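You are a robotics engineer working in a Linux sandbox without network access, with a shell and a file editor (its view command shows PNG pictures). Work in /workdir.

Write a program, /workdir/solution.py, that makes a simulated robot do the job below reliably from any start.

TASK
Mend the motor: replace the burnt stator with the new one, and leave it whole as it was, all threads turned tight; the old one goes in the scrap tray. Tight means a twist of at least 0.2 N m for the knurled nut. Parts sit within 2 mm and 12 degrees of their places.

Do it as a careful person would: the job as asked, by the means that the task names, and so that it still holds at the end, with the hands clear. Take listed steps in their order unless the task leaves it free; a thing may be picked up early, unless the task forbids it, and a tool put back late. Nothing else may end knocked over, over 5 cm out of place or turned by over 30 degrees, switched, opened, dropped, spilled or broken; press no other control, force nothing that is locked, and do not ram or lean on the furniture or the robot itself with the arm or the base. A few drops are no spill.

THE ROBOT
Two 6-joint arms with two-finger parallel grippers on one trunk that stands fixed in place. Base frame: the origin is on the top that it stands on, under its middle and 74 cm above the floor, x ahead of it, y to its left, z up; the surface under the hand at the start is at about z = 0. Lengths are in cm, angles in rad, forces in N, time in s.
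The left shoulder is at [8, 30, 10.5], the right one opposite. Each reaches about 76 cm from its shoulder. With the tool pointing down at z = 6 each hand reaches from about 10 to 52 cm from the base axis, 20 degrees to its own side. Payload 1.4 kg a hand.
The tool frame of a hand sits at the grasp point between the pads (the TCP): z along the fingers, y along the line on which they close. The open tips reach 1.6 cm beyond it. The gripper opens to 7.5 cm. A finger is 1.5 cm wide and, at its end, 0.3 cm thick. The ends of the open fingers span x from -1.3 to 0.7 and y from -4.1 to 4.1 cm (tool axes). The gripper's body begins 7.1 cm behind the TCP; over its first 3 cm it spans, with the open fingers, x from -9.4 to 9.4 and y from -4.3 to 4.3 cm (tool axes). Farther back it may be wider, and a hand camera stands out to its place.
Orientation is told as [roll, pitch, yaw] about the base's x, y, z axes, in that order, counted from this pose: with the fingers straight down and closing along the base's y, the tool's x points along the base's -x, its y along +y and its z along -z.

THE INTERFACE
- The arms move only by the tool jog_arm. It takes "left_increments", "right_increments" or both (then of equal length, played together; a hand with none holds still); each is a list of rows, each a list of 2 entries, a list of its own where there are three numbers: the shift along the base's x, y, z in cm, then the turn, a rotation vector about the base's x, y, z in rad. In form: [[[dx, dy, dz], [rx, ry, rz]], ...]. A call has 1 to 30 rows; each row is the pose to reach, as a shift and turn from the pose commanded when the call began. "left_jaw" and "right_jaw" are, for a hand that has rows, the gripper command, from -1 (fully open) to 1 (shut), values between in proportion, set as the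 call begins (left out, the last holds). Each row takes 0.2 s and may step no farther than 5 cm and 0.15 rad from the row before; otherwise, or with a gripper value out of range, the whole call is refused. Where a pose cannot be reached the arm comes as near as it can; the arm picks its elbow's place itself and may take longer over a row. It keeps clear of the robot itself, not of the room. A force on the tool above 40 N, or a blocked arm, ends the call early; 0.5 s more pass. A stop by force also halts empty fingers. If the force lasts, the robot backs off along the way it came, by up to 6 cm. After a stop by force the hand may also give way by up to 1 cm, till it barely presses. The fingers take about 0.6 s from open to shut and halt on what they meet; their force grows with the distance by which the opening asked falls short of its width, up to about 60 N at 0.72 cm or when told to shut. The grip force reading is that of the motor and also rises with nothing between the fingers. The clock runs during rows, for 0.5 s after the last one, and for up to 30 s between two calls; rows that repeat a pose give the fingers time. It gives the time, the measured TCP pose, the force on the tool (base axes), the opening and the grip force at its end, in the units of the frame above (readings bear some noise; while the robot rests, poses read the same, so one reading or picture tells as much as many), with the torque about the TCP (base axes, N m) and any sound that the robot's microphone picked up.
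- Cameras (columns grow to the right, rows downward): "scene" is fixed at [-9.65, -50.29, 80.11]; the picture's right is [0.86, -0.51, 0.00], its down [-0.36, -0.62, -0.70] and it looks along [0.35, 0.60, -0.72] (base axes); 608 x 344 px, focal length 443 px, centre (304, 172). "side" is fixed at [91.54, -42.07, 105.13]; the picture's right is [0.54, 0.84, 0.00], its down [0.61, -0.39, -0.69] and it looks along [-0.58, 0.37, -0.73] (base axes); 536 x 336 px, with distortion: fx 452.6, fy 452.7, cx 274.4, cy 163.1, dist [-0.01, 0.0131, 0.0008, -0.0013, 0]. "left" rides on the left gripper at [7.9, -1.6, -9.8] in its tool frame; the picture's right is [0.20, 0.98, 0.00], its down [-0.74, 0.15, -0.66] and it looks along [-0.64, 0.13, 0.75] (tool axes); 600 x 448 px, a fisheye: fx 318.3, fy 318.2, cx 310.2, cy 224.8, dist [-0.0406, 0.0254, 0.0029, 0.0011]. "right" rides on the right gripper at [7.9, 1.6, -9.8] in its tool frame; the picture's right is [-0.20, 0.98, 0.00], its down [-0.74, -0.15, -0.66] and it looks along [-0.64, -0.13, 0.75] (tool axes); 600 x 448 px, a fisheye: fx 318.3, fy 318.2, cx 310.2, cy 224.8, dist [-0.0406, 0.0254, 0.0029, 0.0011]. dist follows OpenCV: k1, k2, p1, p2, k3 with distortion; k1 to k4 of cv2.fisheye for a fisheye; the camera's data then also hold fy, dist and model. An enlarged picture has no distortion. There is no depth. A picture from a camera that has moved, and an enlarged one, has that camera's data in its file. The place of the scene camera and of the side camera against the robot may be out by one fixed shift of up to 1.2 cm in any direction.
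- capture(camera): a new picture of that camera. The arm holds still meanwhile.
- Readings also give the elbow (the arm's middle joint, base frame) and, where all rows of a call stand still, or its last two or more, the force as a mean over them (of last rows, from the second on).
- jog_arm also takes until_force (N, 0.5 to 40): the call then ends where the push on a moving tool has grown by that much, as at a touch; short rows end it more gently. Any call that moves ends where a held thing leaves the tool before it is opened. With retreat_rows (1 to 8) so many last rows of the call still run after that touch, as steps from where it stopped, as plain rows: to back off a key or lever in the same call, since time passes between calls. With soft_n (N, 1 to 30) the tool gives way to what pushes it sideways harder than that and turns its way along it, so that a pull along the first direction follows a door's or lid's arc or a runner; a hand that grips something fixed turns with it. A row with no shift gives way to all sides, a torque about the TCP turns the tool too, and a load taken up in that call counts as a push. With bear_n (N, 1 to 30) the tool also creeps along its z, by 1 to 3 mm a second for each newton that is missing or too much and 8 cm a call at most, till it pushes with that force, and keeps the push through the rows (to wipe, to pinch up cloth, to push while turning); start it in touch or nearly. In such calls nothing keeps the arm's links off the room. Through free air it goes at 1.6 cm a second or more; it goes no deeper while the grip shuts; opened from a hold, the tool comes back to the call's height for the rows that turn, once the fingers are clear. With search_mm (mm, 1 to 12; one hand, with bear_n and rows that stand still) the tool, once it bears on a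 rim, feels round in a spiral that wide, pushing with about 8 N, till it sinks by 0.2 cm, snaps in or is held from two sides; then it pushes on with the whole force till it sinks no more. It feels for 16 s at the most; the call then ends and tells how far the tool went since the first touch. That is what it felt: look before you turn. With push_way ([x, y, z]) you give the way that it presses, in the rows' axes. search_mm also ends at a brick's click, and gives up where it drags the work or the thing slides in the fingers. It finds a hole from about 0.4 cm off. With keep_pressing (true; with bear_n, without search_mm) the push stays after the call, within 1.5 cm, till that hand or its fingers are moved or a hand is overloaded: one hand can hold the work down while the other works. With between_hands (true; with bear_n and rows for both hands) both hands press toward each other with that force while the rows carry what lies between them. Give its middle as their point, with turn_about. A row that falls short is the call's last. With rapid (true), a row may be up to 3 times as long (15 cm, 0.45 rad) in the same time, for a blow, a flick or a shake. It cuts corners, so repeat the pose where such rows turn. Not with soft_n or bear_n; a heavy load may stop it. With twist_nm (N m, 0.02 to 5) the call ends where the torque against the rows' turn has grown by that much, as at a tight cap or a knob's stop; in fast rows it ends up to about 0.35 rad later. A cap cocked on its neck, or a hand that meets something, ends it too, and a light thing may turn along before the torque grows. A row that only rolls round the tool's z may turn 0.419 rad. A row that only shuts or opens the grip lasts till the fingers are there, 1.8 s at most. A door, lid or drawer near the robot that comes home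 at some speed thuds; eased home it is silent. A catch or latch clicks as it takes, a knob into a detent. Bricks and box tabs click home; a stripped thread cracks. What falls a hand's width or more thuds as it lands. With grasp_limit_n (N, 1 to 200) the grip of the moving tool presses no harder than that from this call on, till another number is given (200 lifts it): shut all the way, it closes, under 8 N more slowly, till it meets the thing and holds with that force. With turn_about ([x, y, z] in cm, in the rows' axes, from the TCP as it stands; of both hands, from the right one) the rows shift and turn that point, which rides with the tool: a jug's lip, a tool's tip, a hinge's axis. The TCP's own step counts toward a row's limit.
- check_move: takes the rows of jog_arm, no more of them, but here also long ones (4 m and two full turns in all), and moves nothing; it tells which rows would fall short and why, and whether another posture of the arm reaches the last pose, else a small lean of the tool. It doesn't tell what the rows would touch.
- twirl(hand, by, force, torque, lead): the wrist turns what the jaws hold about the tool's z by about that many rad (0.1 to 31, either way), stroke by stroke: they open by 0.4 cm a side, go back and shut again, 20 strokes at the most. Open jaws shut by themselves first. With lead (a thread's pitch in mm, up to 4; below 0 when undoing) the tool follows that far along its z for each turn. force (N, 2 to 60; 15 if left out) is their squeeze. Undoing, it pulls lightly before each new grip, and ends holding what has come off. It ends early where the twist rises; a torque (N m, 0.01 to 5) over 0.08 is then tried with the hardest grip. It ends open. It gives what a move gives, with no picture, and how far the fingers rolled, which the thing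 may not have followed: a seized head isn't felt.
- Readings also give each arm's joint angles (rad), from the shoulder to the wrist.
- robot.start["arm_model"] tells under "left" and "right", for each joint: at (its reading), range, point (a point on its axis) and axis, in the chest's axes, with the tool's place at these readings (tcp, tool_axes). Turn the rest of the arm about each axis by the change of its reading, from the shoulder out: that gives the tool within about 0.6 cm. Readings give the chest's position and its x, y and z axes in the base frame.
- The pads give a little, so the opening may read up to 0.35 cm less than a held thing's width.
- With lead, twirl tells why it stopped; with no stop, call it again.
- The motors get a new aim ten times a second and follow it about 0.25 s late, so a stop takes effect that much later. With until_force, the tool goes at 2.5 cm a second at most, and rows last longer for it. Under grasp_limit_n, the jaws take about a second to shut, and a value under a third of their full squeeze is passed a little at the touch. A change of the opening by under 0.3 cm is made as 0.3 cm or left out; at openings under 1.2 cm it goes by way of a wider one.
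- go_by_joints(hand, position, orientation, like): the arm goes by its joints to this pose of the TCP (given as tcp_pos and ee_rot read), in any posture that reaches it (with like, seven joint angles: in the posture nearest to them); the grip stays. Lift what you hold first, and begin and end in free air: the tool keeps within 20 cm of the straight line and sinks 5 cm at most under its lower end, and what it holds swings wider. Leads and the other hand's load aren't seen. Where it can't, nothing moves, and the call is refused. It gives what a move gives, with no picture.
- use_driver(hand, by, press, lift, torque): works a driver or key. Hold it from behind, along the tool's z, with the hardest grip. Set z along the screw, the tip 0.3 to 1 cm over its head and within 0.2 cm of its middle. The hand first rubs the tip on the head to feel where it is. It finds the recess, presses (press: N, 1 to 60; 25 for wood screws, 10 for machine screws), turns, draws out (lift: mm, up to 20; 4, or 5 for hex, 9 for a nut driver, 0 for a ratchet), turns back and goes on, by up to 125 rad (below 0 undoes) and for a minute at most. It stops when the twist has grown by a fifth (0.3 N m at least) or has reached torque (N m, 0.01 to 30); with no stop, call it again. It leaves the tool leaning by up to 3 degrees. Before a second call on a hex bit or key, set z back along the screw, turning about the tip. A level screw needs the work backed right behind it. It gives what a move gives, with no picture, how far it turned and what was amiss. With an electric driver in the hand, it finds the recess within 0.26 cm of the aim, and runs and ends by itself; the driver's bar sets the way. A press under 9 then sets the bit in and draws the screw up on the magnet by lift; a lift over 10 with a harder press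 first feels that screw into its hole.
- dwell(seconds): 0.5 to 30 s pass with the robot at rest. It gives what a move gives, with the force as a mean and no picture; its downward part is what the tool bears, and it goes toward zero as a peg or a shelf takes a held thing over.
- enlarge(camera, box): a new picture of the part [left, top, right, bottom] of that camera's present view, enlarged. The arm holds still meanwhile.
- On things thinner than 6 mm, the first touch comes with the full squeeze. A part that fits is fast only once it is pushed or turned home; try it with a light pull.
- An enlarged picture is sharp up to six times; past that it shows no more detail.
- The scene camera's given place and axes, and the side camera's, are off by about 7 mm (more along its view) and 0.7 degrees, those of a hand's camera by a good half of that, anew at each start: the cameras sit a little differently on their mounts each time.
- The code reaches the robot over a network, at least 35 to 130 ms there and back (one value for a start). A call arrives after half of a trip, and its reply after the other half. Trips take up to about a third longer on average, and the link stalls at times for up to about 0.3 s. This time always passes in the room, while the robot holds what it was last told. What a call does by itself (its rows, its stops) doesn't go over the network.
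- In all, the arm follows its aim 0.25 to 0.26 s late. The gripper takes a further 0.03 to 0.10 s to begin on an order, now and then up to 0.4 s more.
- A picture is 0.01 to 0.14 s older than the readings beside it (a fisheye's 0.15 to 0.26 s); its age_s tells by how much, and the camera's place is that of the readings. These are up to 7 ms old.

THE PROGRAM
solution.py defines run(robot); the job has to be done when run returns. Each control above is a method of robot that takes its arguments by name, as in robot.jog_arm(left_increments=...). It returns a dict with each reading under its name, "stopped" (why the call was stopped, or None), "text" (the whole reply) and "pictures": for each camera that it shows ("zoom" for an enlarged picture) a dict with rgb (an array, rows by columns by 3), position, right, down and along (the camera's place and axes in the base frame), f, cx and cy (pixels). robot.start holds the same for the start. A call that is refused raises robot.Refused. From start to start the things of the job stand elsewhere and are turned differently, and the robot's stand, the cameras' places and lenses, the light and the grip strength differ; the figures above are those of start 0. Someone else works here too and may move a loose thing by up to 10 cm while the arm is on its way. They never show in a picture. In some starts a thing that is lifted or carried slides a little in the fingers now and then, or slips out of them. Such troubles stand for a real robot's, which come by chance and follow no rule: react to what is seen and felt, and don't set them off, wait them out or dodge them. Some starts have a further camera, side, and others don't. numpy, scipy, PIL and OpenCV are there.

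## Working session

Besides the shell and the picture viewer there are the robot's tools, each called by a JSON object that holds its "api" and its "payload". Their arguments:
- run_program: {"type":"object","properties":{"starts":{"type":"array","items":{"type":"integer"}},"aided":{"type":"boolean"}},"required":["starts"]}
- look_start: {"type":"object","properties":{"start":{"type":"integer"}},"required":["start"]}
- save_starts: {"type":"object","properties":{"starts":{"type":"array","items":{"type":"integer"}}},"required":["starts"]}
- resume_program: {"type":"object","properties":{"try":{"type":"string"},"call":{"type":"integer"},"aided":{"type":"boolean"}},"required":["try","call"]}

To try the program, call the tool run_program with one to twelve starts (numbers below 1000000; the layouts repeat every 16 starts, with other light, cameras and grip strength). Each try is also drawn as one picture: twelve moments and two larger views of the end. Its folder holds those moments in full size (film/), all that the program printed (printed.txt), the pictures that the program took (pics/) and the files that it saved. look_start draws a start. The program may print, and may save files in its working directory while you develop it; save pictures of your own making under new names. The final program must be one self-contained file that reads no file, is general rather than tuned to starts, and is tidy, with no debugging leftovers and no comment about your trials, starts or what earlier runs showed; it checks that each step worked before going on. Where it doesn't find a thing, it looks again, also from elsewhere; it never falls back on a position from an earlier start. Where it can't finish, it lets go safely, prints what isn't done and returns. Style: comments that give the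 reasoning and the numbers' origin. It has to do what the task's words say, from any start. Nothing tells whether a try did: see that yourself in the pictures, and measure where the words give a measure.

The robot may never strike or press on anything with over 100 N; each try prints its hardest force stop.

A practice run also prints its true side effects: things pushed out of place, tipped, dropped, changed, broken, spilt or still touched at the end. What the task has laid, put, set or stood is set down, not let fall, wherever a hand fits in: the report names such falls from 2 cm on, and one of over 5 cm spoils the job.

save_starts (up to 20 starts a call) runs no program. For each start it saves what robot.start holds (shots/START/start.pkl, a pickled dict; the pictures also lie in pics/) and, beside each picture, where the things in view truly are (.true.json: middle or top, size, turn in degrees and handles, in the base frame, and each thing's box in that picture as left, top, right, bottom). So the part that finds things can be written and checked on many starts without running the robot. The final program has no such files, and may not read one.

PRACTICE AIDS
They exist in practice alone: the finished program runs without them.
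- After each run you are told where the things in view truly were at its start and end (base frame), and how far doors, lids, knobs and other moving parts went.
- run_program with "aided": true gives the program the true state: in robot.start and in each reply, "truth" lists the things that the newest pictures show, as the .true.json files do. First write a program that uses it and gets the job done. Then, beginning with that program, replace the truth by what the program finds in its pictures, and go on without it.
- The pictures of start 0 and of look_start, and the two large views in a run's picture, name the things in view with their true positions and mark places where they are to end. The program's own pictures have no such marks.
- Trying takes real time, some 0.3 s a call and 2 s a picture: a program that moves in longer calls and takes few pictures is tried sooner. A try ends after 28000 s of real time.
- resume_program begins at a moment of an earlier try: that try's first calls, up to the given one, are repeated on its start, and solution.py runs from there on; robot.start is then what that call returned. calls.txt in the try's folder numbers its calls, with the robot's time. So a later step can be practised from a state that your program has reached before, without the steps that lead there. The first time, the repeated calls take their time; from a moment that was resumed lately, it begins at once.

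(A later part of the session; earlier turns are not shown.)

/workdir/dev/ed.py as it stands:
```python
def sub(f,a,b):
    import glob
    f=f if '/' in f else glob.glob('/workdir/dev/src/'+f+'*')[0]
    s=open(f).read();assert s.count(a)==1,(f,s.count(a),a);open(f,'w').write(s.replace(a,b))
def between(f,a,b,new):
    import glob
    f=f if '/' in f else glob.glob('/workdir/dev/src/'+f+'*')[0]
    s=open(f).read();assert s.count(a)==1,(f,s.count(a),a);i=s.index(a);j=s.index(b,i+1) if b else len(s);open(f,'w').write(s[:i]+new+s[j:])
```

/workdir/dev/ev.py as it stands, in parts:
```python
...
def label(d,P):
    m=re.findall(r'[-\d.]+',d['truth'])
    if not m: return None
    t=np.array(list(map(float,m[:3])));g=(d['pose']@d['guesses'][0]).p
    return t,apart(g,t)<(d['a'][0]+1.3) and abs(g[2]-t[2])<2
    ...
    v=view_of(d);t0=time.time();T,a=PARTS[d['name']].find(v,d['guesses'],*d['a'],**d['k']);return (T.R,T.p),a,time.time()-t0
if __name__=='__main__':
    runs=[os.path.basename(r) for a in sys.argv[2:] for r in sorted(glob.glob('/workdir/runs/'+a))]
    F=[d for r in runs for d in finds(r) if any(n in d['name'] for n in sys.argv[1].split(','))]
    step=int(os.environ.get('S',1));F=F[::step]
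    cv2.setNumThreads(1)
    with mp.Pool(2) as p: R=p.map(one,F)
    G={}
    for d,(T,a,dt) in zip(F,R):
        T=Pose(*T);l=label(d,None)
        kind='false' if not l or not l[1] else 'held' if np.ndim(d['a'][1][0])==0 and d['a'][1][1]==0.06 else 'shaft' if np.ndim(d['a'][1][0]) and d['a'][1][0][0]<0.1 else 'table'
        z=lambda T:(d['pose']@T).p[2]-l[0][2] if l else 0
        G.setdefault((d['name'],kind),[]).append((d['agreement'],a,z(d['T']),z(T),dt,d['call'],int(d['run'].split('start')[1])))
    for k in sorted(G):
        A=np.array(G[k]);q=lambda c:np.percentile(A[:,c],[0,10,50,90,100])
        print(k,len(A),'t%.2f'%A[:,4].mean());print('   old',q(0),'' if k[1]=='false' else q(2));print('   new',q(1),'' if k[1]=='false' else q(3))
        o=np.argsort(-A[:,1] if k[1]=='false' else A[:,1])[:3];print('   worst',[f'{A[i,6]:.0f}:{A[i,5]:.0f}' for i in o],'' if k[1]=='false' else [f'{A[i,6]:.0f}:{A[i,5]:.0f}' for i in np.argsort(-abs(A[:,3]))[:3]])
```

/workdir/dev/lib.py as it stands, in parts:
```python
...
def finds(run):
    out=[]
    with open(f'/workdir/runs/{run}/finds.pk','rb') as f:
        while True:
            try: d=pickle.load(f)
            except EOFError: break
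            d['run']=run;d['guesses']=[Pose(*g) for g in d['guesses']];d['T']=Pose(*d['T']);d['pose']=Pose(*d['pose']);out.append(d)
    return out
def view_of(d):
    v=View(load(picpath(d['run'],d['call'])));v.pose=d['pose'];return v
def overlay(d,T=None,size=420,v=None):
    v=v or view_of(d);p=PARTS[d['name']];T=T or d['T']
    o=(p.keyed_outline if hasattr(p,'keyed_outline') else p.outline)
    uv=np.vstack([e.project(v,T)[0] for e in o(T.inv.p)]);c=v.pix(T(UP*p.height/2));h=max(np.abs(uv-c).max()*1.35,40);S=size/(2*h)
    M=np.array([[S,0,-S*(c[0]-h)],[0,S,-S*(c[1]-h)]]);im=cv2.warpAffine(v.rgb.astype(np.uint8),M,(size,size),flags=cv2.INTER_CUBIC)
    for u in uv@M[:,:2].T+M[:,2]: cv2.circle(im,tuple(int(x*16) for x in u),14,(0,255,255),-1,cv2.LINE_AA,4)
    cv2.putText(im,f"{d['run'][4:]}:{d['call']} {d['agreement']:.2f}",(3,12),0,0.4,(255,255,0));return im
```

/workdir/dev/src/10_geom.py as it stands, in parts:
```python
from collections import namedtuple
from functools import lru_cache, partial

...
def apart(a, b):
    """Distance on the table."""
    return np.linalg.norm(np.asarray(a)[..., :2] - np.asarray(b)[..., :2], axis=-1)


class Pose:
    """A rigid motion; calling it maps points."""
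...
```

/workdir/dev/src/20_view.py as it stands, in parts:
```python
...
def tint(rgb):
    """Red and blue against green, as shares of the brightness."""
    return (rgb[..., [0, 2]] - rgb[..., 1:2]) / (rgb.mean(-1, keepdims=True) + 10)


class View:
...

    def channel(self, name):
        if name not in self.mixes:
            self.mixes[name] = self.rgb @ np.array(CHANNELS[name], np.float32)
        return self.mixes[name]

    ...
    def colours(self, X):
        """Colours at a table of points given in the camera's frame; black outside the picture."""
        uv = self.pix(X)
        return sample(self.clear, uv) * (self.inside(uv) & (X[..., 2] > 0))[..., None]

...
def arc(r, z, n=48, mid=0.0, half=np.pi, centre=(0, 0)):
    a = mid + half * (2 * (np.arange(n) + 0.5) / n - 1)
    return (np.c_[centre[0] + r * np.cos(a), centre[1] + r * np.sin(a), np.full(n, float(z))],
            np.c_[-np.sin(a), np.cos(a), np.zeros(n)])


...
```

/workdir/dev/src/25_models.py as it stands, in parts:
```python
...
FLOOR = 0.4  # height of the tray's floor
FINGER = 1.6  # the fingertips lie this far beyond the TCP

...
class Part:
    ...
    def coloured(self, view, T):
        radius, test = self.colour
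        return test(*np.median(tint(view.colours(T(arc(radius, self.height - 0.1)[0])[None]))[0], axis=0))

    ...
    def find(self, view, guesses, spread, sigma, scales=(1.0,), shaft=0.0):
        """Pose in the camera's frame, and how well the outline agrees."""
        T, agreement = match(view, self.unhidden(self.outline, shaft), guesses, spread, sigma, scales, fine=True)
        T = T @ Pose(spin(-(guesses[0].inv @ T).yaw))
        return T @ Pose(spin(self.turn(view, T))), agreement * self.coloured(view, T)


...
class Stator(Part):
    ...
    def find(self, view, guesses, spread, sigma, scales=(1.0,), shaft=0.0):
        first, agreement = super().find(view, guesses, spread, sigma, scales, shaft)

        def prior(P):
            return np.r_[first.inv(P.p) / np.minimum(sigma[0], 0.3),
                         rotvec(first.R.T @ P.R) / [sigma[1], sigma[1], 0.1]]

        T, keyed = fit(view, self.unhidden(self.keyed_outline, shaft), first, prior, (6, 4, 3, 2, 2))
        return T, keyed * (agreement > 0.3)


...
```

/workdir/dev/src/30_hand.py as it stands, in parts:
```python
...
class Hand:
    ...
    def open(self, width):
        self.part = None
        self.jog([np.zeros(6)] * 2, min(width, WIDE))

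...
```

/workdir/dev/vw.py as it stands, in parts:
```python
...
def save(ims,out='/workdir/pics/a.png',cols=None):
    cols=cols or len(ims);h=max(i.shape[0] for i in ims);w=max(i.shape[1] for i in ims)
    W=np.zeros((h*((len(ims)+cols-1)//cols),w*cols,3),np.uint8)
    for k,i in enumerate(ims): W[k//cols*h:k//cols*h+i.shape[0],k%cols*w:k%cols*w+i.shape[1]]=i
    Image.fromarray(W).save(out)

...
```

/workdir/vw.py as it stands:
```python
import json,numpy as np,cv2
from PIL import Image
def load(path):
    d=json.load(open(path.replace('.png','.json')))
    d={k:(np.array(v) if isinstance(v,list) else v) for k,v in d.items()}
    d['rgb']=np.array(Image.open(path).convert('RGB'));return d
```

View /workdir/pics/a.png

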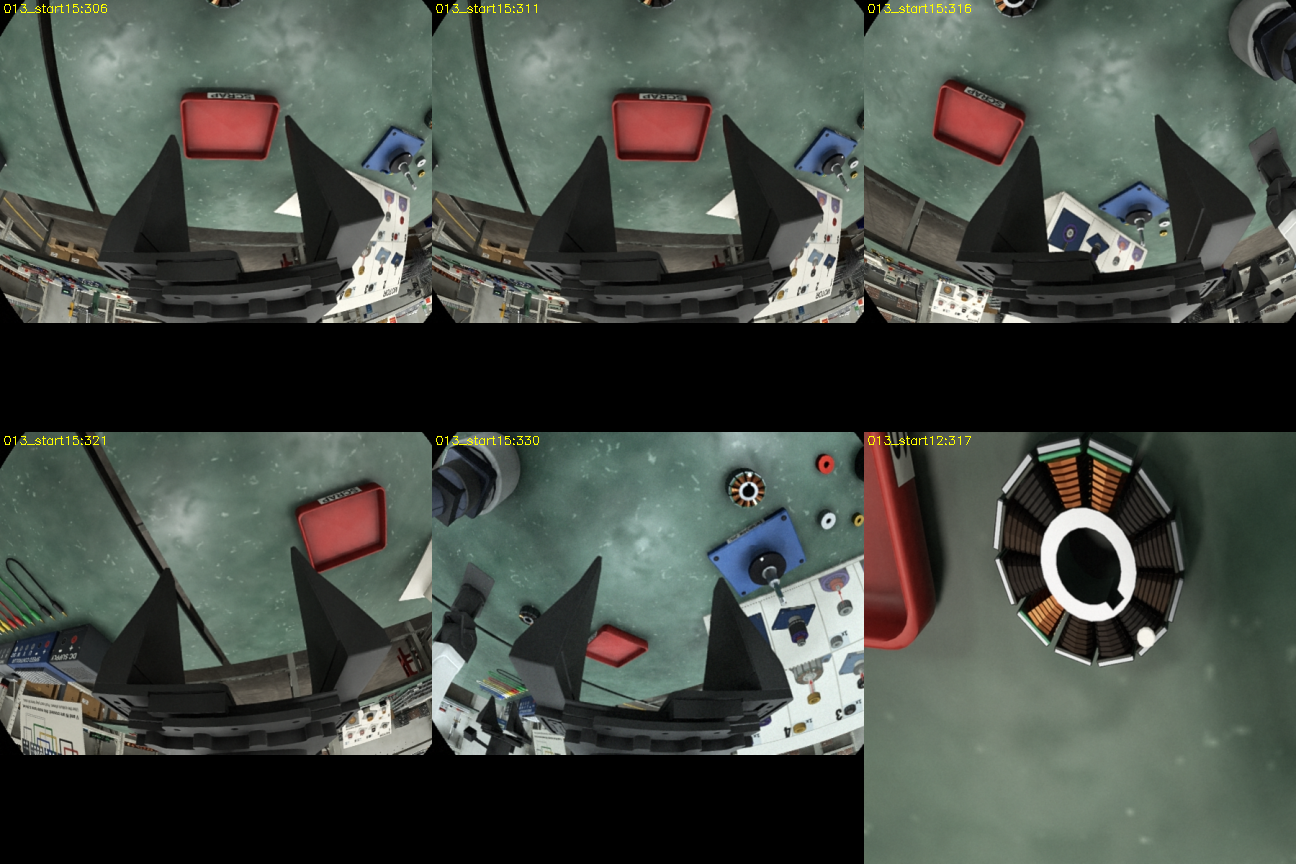

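```bash
cd /workdir/dev; cat > an8.py <<'EOF'
from lib import *
import ev
rows=[];bad=[]
for r in sorted(glob.glob('/workdir/runs/01[23]_*')):
    for d in finds(os.path.basename(r)):
        l=ev.label(d,None)
        if not l or not l[1]: continue
        if d['agreement']<0.66 and '013' in r: bad.append(d)
        if 'stator' in d['name'] and (d['pose']@d['T']).lean<0.1 and apart((d['pose']@d['T']).p,l[0])<1.5 and (len(rows)%1==0):
            if d['a'][1][1]==0.06 and d['call']%4: continue
            v=view_of(d);X=np.array([arc(rr,2.1,96)[0] for rr in(1.4,1.55,1.7)]);c=v.colours(d['T'](X)).mean(0)
            coil=c.reshape(12,8,3);coil=np.roll(c,2,0).reshape(12,8,3)[:,:4].mean(1)
            rb=np.sort(coil[:,0]-coil[:,2])
            rows.append((d['name']=='new stator',np.median(tint(v.colours(d['T'](arc(1.65,2.1)[0])[None]))[0],axis=0)[0],np.median(rb),rb[4]/rb[-2],np.percentile(c[:,0]-c[:,2],50)/np.percentile(c[:,0]-c[:,2],92),np.median(tint(coil)[:,0]-tint(coil)[:,1])))
A=np.array(rows)
for n in(0,1):
    print('new' if n else 'burnt',(A[:,0]==n).sum())
    for c in range(1,6): print('  ',c,np.percentile(A[A[:,0]==n,c],[0,2,10,50,90,98,100]))
print([(d['run'],d['call'],d['name'],round(d['agreement'],2)) for d in bad])
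save([overlay(d,size=260) for d in bad[:15]],cols=5)
EOF
python3 an8.py
```

```text
burnt 114
   1 [-0.    0.02  0.05  0.12  0.16  0.19  0.21]
   2 [ 1.07  1.74  3.14  7.8  13.15 15.05 20.29]
   3 [-0.    0.01  0.03  0.09  0.14  0.21  0.31]
   4 [0.01 0.02 0.05 0.11 0.17 0.21 0.24]
   5 [0.04 0.06 0.09 0.22 0.3  0.33 0.35]
new 113
   1 [0.46 0.47 0.52 0.62 0.69 0.74 0.77]
   2 [ 32.51  35.69  39.55  57.9   91.36  99.01 108.42]
   3 [0.29 0.36 0.41 0.63 0.86 0.91 0.97]
   4 [0.38 0.41 0.44 0.54 0.68 0.77 0.87]
   5 [0.68 0.73 0.77 0.88 1.   1.05 1.08]
[('013_start1', 196, 'collar', np.float64(0.58)), ('013_start12', 317, 'burnt stator', np.float64(0.0)), ('013_start12', 392, 'new stator', np.float64(0.0)), ('013_start12', 395, 'new stator', np.float64(0.0)), ('013_start12', 650, 'nut', np.float64(0.45)), ('013_start13', 302, 'burnt stator', np.float64(0.0)), ('013_start13', 311, 'burnt stator', np.float64(0.18)), ('013_start14', 186, 'collar', np.float64(0.36)), ('013_start4', 36, 'nut', np.float64(0.66)), ('013_start4', 174, 'collar', np.float64(0.51)), ('013_start4', 722, 'nut', np.float64(0.63)), ('013_start8', 172, 'collar', np.float64(0.42))]
```

View /workdir/pics/a.png

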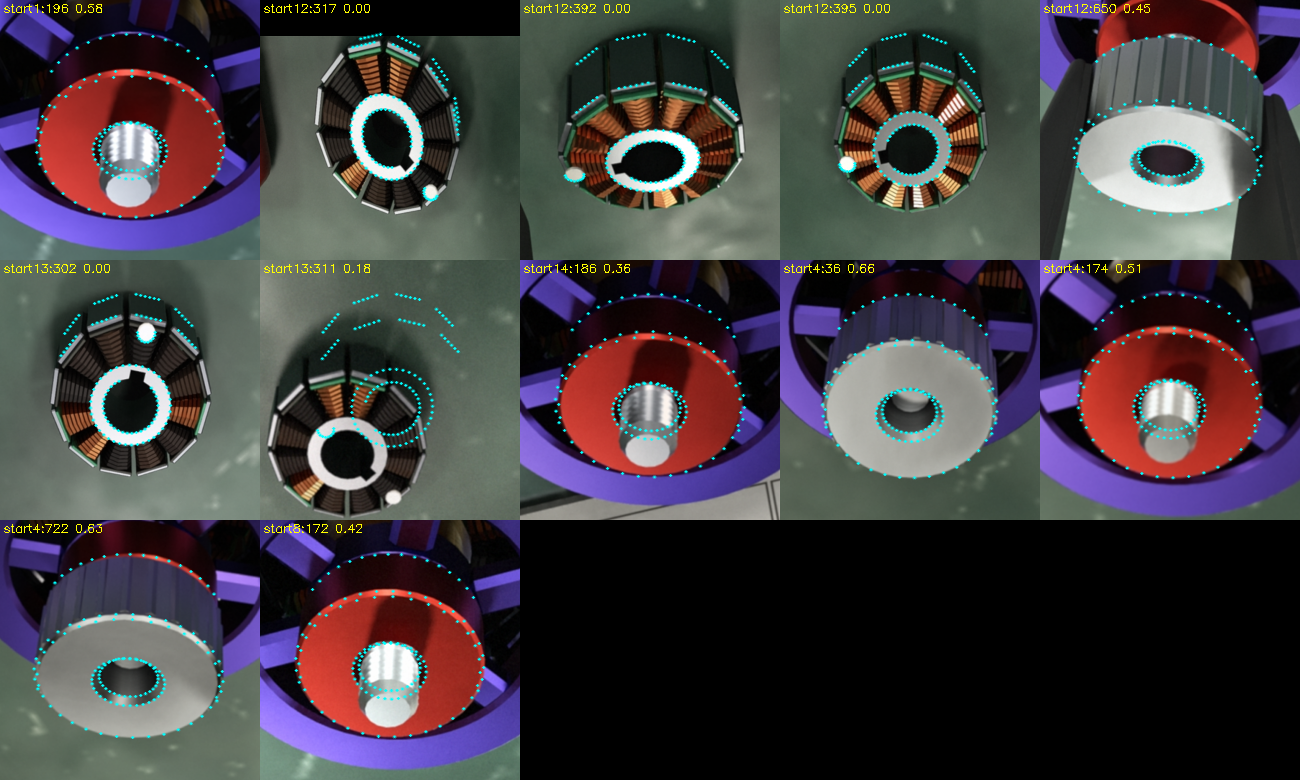

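```bash
cd /workdir/dev; python3 - <<'EOF'
from ed import *
sub('20','''    def channel(self, name):''','''    def shrunk(self, factor):
        """The same view with fewer pixels."""
        if factor > 0.9:
            return self
        small = copy(self)
        small.w, small.h = round(self.w * factor), round(self.h * factor)
        factors = np.array([small.w / self.w, small.h / self.h])
        small.f, small.c = self.f * factors, (self.c + 0.5) * factors - 0.5
        small.rgb = small.clear = cv2.resize(self.rgb, (small.w, small.h), interpolation=cv2.INTER_AREA)
        small.mixes = {"rgb": small.rgb}
        return small

    def channel(self, name):''')
sub('10','from functools','from copy import copy\nfrom functools')
sub('25','''        """Pose in the camera's frame, and how well the outline agrees."""
''','''        """Pose in the camera's frame, and how well the outline agrees."""
        view = view.shrunk(DETAIL * guesses[0].p[2] / view.f[0])
''')
sub('25','''        first, agreement = super().find(''','''        view = view.shrunk(DETAIL * guesses[0].p[2] / view.f[0])
        first, agreement = super().find(''')
sub('25','''FINGER = 1.6 ''','''DETAIL = 60  # pixels per cm; finer than that, glare and blur shift a part's edges by over a pixel
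FINGER = 1.6 ''')
sub('25','return T, keyed * (agreement > 0.3)','return T, keyed * self.coloured(view, T)')
between('/workdir/dev/ev.py',"if __name__",None,'''if __name__=='__main__':
    import lib
    if 'D' in os.environ: lib.DETAIL=float(os.environ['D'])
    runs=[os.path.basename(r) for a in sys.argv[2:] for r in sorted(glob.glob('/workdir/runs/'+a))]
    F=[d for r in runs for d in finds(r) if any(n in d['name'] for n in sys.argv[1].split(','))]
    step=int(os.environ.get('S',1));F=[d for i,d in enumerate(F) if i%step==0 or d['agreement']<0.7]
    cv2.setNumThreads(1)
    with mp.Pool(2) as p: R=p.map(one,F)
    G={}
    for d,(T,a,dt) in zip(F,R):
        T=Pose(*T);l=label(d,None)
        kind='false' if not l or not l[1] else 'held' if np.ndim(d['a'][1][0])==0 and d['a'][1][1]==0.06 else 'shaft' if np.ndim(d['a'][1][0]) and d['a'][1][0][0]<0.1 else 'table'
        dd=(d['pose']@T).p-(d['pose']@d['T']).p
        G.setdefault((d['name'].split()[-1],kind),[]).append((d['agreement'],a,np.linalg.norm(dd),(d['pose']@T).p[2]-l[0][2] if l else 0,dt,d['call'],int(d['run'].split('start')[1])))
    for k in sorted(G):
        A=np.array(G[k]);q=lambda c,p=(0,5,50,100):np.percentile(A[:,c],p)
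        o=np.argsort(-A[:,1] if k[1]=='false' else A[:,1])[:3]
        print('%-6s %-5s %3d'%(*k,len(A)),q(1),'' if k[1]=='false' else f'z {A[:,3].mean():.2f}+-{A[:,3].std():.2f} moved {q(2,(50,90,100))}',' '.join(f'{A[i,6]:.0f}:{A[i,5]:.0f}' for i in o))
''')
EOF
for D in 999 70 50; do echo D $D; D=$D S=4 python3 ev.py nut,collar,spacer,bell,stator '013*'; done
```

```text
D 999
collar false   1 [0.12 0.12 0.12 0.12]  1:544
collar held   27 [0.67 0.68 0.8  0.86] z -0.00+-0.09 moved [0. 0. 0.] 14:602 13:571 4:575
collar shaft  17 [0.36 0.41 0.75 0.87] z -0.02+-0.15 moved [0. 0. 0.] 14:186 8:172 4:174
collar table   8 [0.85 0.86 0.91 0.96] z -0.06+-0.12 moved [0. 0. 0.] 10:496 10:190 11:216
nut    false   1 [0.03 0.03 0.03 0.03]  10:539
nut    held   36 [0.45 0.82 0.88 0.93] z -0.06+-0.07 moved [0. 0. 0.] 12:650 12:650 13:165
nut    shaft  60 [0.63 0.69 0.9  0.96] z 0.04+-0.05 moved [0. 0. 0.] 4:722 4:36 8:32
nut    table   8 [0.86 0.86 0.88 0.93] z -0.07+-0.13 moved [0. 0. 0.] 4:586 10:545 1:591
spacer false   1 [0.84 0.84 0.84 0.84]  10:238
spacer held   26 [0.7  0.74 0.79 0.83] z 0.01+-0.08 moved [0. 0. 0.] 4:254 13:453 4:467
spacer shaft   6 [0.8  0.81 0.87 0.91] z 0.01+-0.07 moved [0. 0. 0.] 13:245 12:506 14:259
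spacer table   8 [0.83 0.83 0.88 0.95] z 0.03+-0.14 moved [0. 0. 0.] 4:429 14:284 14:453
stator false  57 [0.   0.   0.15 0.99]  13:289 13:299 15:312
stator held   40 [0.85 0.9  0.96 1.  ] z 0.06+-0.14 moved [0. 0. 0.] 4:406 4:394 0:425
stator shaft  11 [0.89 0.91 0.96 0.97] z 0.03+-0.03 moved [0. 0. 0.] 1:421 1:290 12:285
stator table  31 [0.18 0.73 0.84 0.96] z 0.21+-0.29 moved [0. 0. 0.] 13:311 8:28 12:317
D 70
collar false   1 [0.13 0.13 0.13 0.13]  1:544
collar held   27 [0.7  0.74 0.82 0.86] z -0.00+-0.09 moved [0.   0.01 0.03] 13:571 4:575 14:602
collar shaft  17 [0.5  0.51 0.81 0.9 ] z -0.02+-0.15 moved [0.   0.02 0.03] 8:172 4:174 14:186
collar table   8 [0.81 0.83 0.92 0.96] z -0.04+-0.12 moved [0.01 0.08 0.21] 10:496 10:190 11:216
nut    false   1 [0.04 0.04 0.04 0.04]  10:539
nut    held   36 [0.54 0.84 0.9  0.94] z -0.07+-0.07 moved [0.01 0.04 0.05] 12:650 12:675 12:662
nut    shaft  60 [0.78 0.84 0.91 0.96] z 0.04+-0.05 moved [0.01 0.02 0.04] 4:722 4:714 11:706
nut    table   8 [0.86 0.86 0.91 0.93] z -0.08+-0.13 moved [0.01 0.05 0.06] 10:545 1:591 4:586
spacer false   1 [0.86 0.86 0.86 0.86]  10:238
spacer held   26 [0.75 0.77 0.84 0.87] z 0.01+-0.08 moved [0.   0.01 0.02] 13:453 4:254 11:458
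spacer shaft   6 [0.78 0.8  0.87 0.92] z 0.03+-0.07 moved [0.02 0.02 0.03] 13:245 8:245 14:259
spacer table   8 [0.46 0.59 0.91 0.95] z 0.16+-0.17 moved [0.01 0.5  0.61] 14:453 4:429 14:284
stator false  57 [0.   0.   0.15 0.99]  13:289 13:299 15:312
stator held   40 [0.85 0.9  0.96 1.  ] z 0.06+-0.14 moved [0. 0. 0.] 4:406 4:394 0:425
stator shaft  11 [0.89 0.91 0.96 0.97] z 0.03+-0.03 moved [0. 0. 0.] 1:421 1:290 12:285
stator table  31 [0.18 0.73 0.84 0.96] z 0.21+-0.29 moved [0. 0. 0.] 13:311 8:28 12:317
D 50
collar false   1 [0.16 0.16 0.16 0.16]  1:544
collar held   27 [0.72 0.75 0.84 0.87] z -0.01+-0.09 moved [0.01 0.02 0.02] 3:576 13:571 14:602
collar shaft  17 [0.65 0.72 0.83 0.92] z -0.01+-0.15 moved [0.01 0.05 0.08] 8:172 14:182 4:174
collar table   8 [0.83 0.84 0.91 0.93] z 0.03+-0.09 moved [0.09 0.28 0.33] 10:496 10:190 14:570
nut    false   1 [0.08 0.08 0.08 0.08]  10:539
nut    held   36 [0.64 0.85 0.9  0.94] z -0.07+-0.07 moved [0.02 0.05 0.07] 12:650 12:675 12:662
nut    shaft  60 [0.83 0.87 0.93 0.96] z 0.04+-0.05 moved [0.01 0.03 0.08] 11:706 4:722 4:36
nut    table   8 [0.83 0.85 0.92 0.93] z -0.09+-0.13 moved [0.04 0.09 0.09] 10:545 4:586 1:591
spacer false   1 [0.87 0.87 0.87 0.87]  10:238
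spacer held   26 [0.8  0.81 0.85 0.88] z 0.01+-0.07 moved [0.01 0.02 0.03] 11:458 11:435 0:465
spacer shaft   6 [0.83 0.83 0.85 0.88] z 0.02+-0.06 moved [0.01 0.02 0.02] 0:235 13:245 12:506
spacer table   8 [0.84 0.85 0.89 0.92] z 0.20+-0.20 moved [0.23 0.48 0.49] 4:429 14:453 10:383
stator false  57 [0.   0.   0.15 0.99]  13:289 13:299 15:312
stator held   40 [0.87 0.92 0.96 1.  ] z 0.06+-0.14 moved [0.   0.   0.01] 4:406 4:394 8:425
stator shaft  11 [0.89 0.91 0.96 0.97] z 0.03+-0.03 moved [0. 0. 0.] 1:421 1:290 12:285
stator table  31 [0.18 0.73 0.84 0.96] z 0.21+-0.29 moved [0.   0.01 0.02] 13:311 8:28 12:317
```

```bash
cd /workdir; python3 - <<'EOF'
import re,glob,numpy as np
np.set_printoptions(suppress=True,linewidth=200,precision=2)
from collections import defaultdict
G=defaultdict(list);S=defaultdict(list);R=[];SD=defaultdict(list)
for f in sorted(glob.glob('runs/013_*/log.txt')):
    part=None;n=0;last=None;zmin=99
    for l in open(f):
        num=lambda s:list(map(float,re.findall(r'-?\d+\.?\d*',s)))
        if 'PUT ON' in l or 'START NUT' in l: part=l.split()[-1];n=0
        elif ' aim ' in l: n+=1;last=num(l.split('aim')[1]);zmin=min(zmin,last[3]-last[0])
        elif ' gate ' in l:
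            g=num(l.split('gate')[1]);G[part,g[0]].append((n,np.hypot(*last[1:3]),last[3]-g[0],zmin+.3,g[2],g[1]<g[0]-.45));n=0;zmin=99
        elif ' seat ' in l: S[part].append(num(l.split(part)[1]))
        elif 'rests' in l: R.append(num(l.split('rests')[1])[2:]+[n,np.hypot(*last[1:3])]);zmin=99
        elif 'SEATED?' in l: SD[part].append(num(l.split(part)[1]))
for k,v in G.items():
    v=np.array(v,float);print(k,len(v),'iters',v[:,0].astype(int),'lat max %.2f'%v[:,1].max(),'zmin %.2f'%v[:,3].min(),'press',v[:,4],'ok',int(v[:,5].sum()))
for k,v in S.items():
    v=np.array(v);print('seat',k,len(v),'mean',v.mean(0),'sd',v.std(0),'zmax',v[:,2].max())
for k,v in SD.items():
    v=np.array(v);print('seated',k,len(v),'z',v[:,2],'yaw',v[:,3].round())
print(np.array(R).T)
EOF
grep -h " down " runs/013_*/log.txt | awk '{printf "%s/%s ", $4,$5}' | fold -w 200; echo; grep -c "START NUT" runs/013_*/log.txt | tr '\n' ' '; grep -h -B1 -A1 "pull" runs/013_*/log.txt | grep pull | awk '{print $4}' | sort -n | uniq -c | awk '{printf "%s:%s ", $2,$1}'
```

```text
('stator', 10.0) 10 iters [9 6 4 6 3 4 4 5 4 9] lat max 0.09 zmin 0.07 press [ 0.19  0.29 -0.1   0.1  -0.11  0.24  0.1   0.16 -0.07  0.22] ok 10
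('stator', 6.45) 10 iters [12  4  5  4  4  5  6  5  6  8] lat max 0.07 zmin 0.06 press [0.32 0.14 0.19 0.18 0.21 0.1  0.11 0.11 0.22 0.17] ok 10
('spacer', 10.0) 10 iters [5 5 6 5 6 6 8 8 5 4] lat max 0.08 zmin -0.06 press [ 0.1   0.04  0.34  0.11 -0.09  0.02  0.48  0.08  0.11 -0.02] ok 10
('bell', 10.0) 10 iters [6 6 5 7 7 3 5 8 4 6] lat max 0.08 zmin -0.02 press [ 0.15  0.19 -0.    0.24  0.2   0.17  0.31  0.39  0.11 -0.1 ] ok 10
('bell', 6.6) 10 iters [6 5 4 4 6 5 4 5 4 6] lat max 0.06 zmin 0.27 press [ 0.19  0.08  0.05  0.23  0.13  0.07  0.49  0.31 -0.02  0.05] ok 10
('collar', 10.0) 10 iters [ 4  5  5  7  5 10  5  8  4  4] lat max 0.08 zmin -0.18 press [ 0.04 -0.06  0.03  0.21 -0.05  0.15 -0.06  0.1   0.03  0.05] ok 10
seat stator 10 mean [ 0.05 -0.02  0.03  0.98] sd [0.03 0.02 0.01 0.05] zmax 0.06
seat spacer 10 mean [ 0.03 -0.01  0.03  0.92] sd [0.03 0.03 0.01 0.06] zmax 0.06
seat bell 12 mean [ 0.02 -0.    0.07  1.16] sd [0.07 0.03 0.02 0.47] zmax 0.11
seat collar 10 mean [ 0.02 -0.    0.02  0.86] sd [0.04 0.03 0.01 0.11] zmax 0.04
seated stator 10 z [ 0.03 -0.04  0.04 -0.08 -0.01  0.02  0.05 -0.03 -0.01  0.02] yaw [ 0. -0. -0.  0. -0. -0. -0. -0.  0.  0.]
seated spacer 10 z [-0.04  0.03  0.01  0.02  0.06  0.01  0.05 -0.02  0.04  0.03] yaw [ 0.  0.  0.  0. -0. -0. -0. -0.  0. -0.]
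seated bell 10 z [0.1  0.11 0.01 0.04 0.04 0.05 0.06 0.02 0.05 0.04] yaw [-1. -1. -0. -1.  0. -0. -0. -1. -1. -1.]
seated collar 10 z [ 0.03 -0.03  0.04  0.    0.03  0.02  0.    0.04  0.02  0.06] yaw [-0. -0.  0. -0. -0.  0.  0.  0.  0. -0.]
[[ 9.83  9.88  9.85  9.88  9.96  9.86  9.89  9.82  9.86  9.87]
 [ 0.47  0.62  0.57  0.43  0.44  0.56  0.6   0.4   0.52  0.59]
 [ 4.    5.    5.    7.   12.    4.    7.   11.    5.    4.  ]
 [ 0.05  0.07  0.08  0.03  0.11  0.06  0.07  0.12  0.07  0.05]]
-0.10/0.56 0.01/0.52 0.18/0.45 0.03/0.51 0.27/0.56 -0.07/0.42 0.34/0.58 -0.10/0.51 -0.02/0.48 0.20/0.60 -0.03/0.55 0.42/0.53 -0.22/0.54 -0.25/0.44 -0.23/0.42 0.19/0.59 0.27/0.53 0.55/0.49 -0.21/0.47 0
.69/0.94 -0.13/0.61 -0.05/0.60 0.13/0.60 0.18/0.62 0.21/0.54 -0.27/0.50 -0.18/0.62 -0.15/0.56 0.02/0.60 -0.02/0.40 0.42/0.58 0.06/0.59 0.65/0.92 -0.19/0.62 0.08/0.61 0.07/0.47 0.09/0.58 0.56/0.51 0.07
/0.57 -0.18/0.51 -0.14/0.45 0.18/0.62 -0.14/0.58 0.23/0.44 -0.12/0.53 0.42/0.61 0.38/0.47 0.08/0.55 0.17/0.41 0.04/0.50 0.26/0.41 -0.16/0.53 0.07/0.50 0.01/0.44 -0.11/0.62 0.24/0.44 -0.21/0.47 -0.22/0
.53 -0.14/0.53 0.24/0.58 -0.13/0.55 0.45/0.41 -0.11/0.58 -0.08/0.52 -0.23/0.50 -0.15/0.59 0.26/0.46 -0.17/0.53 0.47/0.54 -0.34/0.46 0.07/0.54 
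runs/013_start0/log.txt:1 runs/013_start1/log.txt:1 runs/013_start10/log.txt:1 runs/013_start11/log.txt:1 runs/013_start12/log.txt:1 runs/013_start13/log.txt:1 runs/013_start14/log.txt:1 runs/013_start15/log.txt:0 runs/013_start3/log.txt:1 runs/013_start4/log.txt:1 runs/013_start6/log.txt:0 runs/013_start8/log.txt:1 -0.01:1 0.00:1 0.01:8 0.02:11 0.03:22 0.04:39 0.05:34 0.06:6 0.07:8 0.08:2 0.09:1 0.54:1 0.76:1 0.77:1 0.78:1 0.79:2 0.82:1 0.84:1 0.89:1 0.91:1 0.93:1 
```

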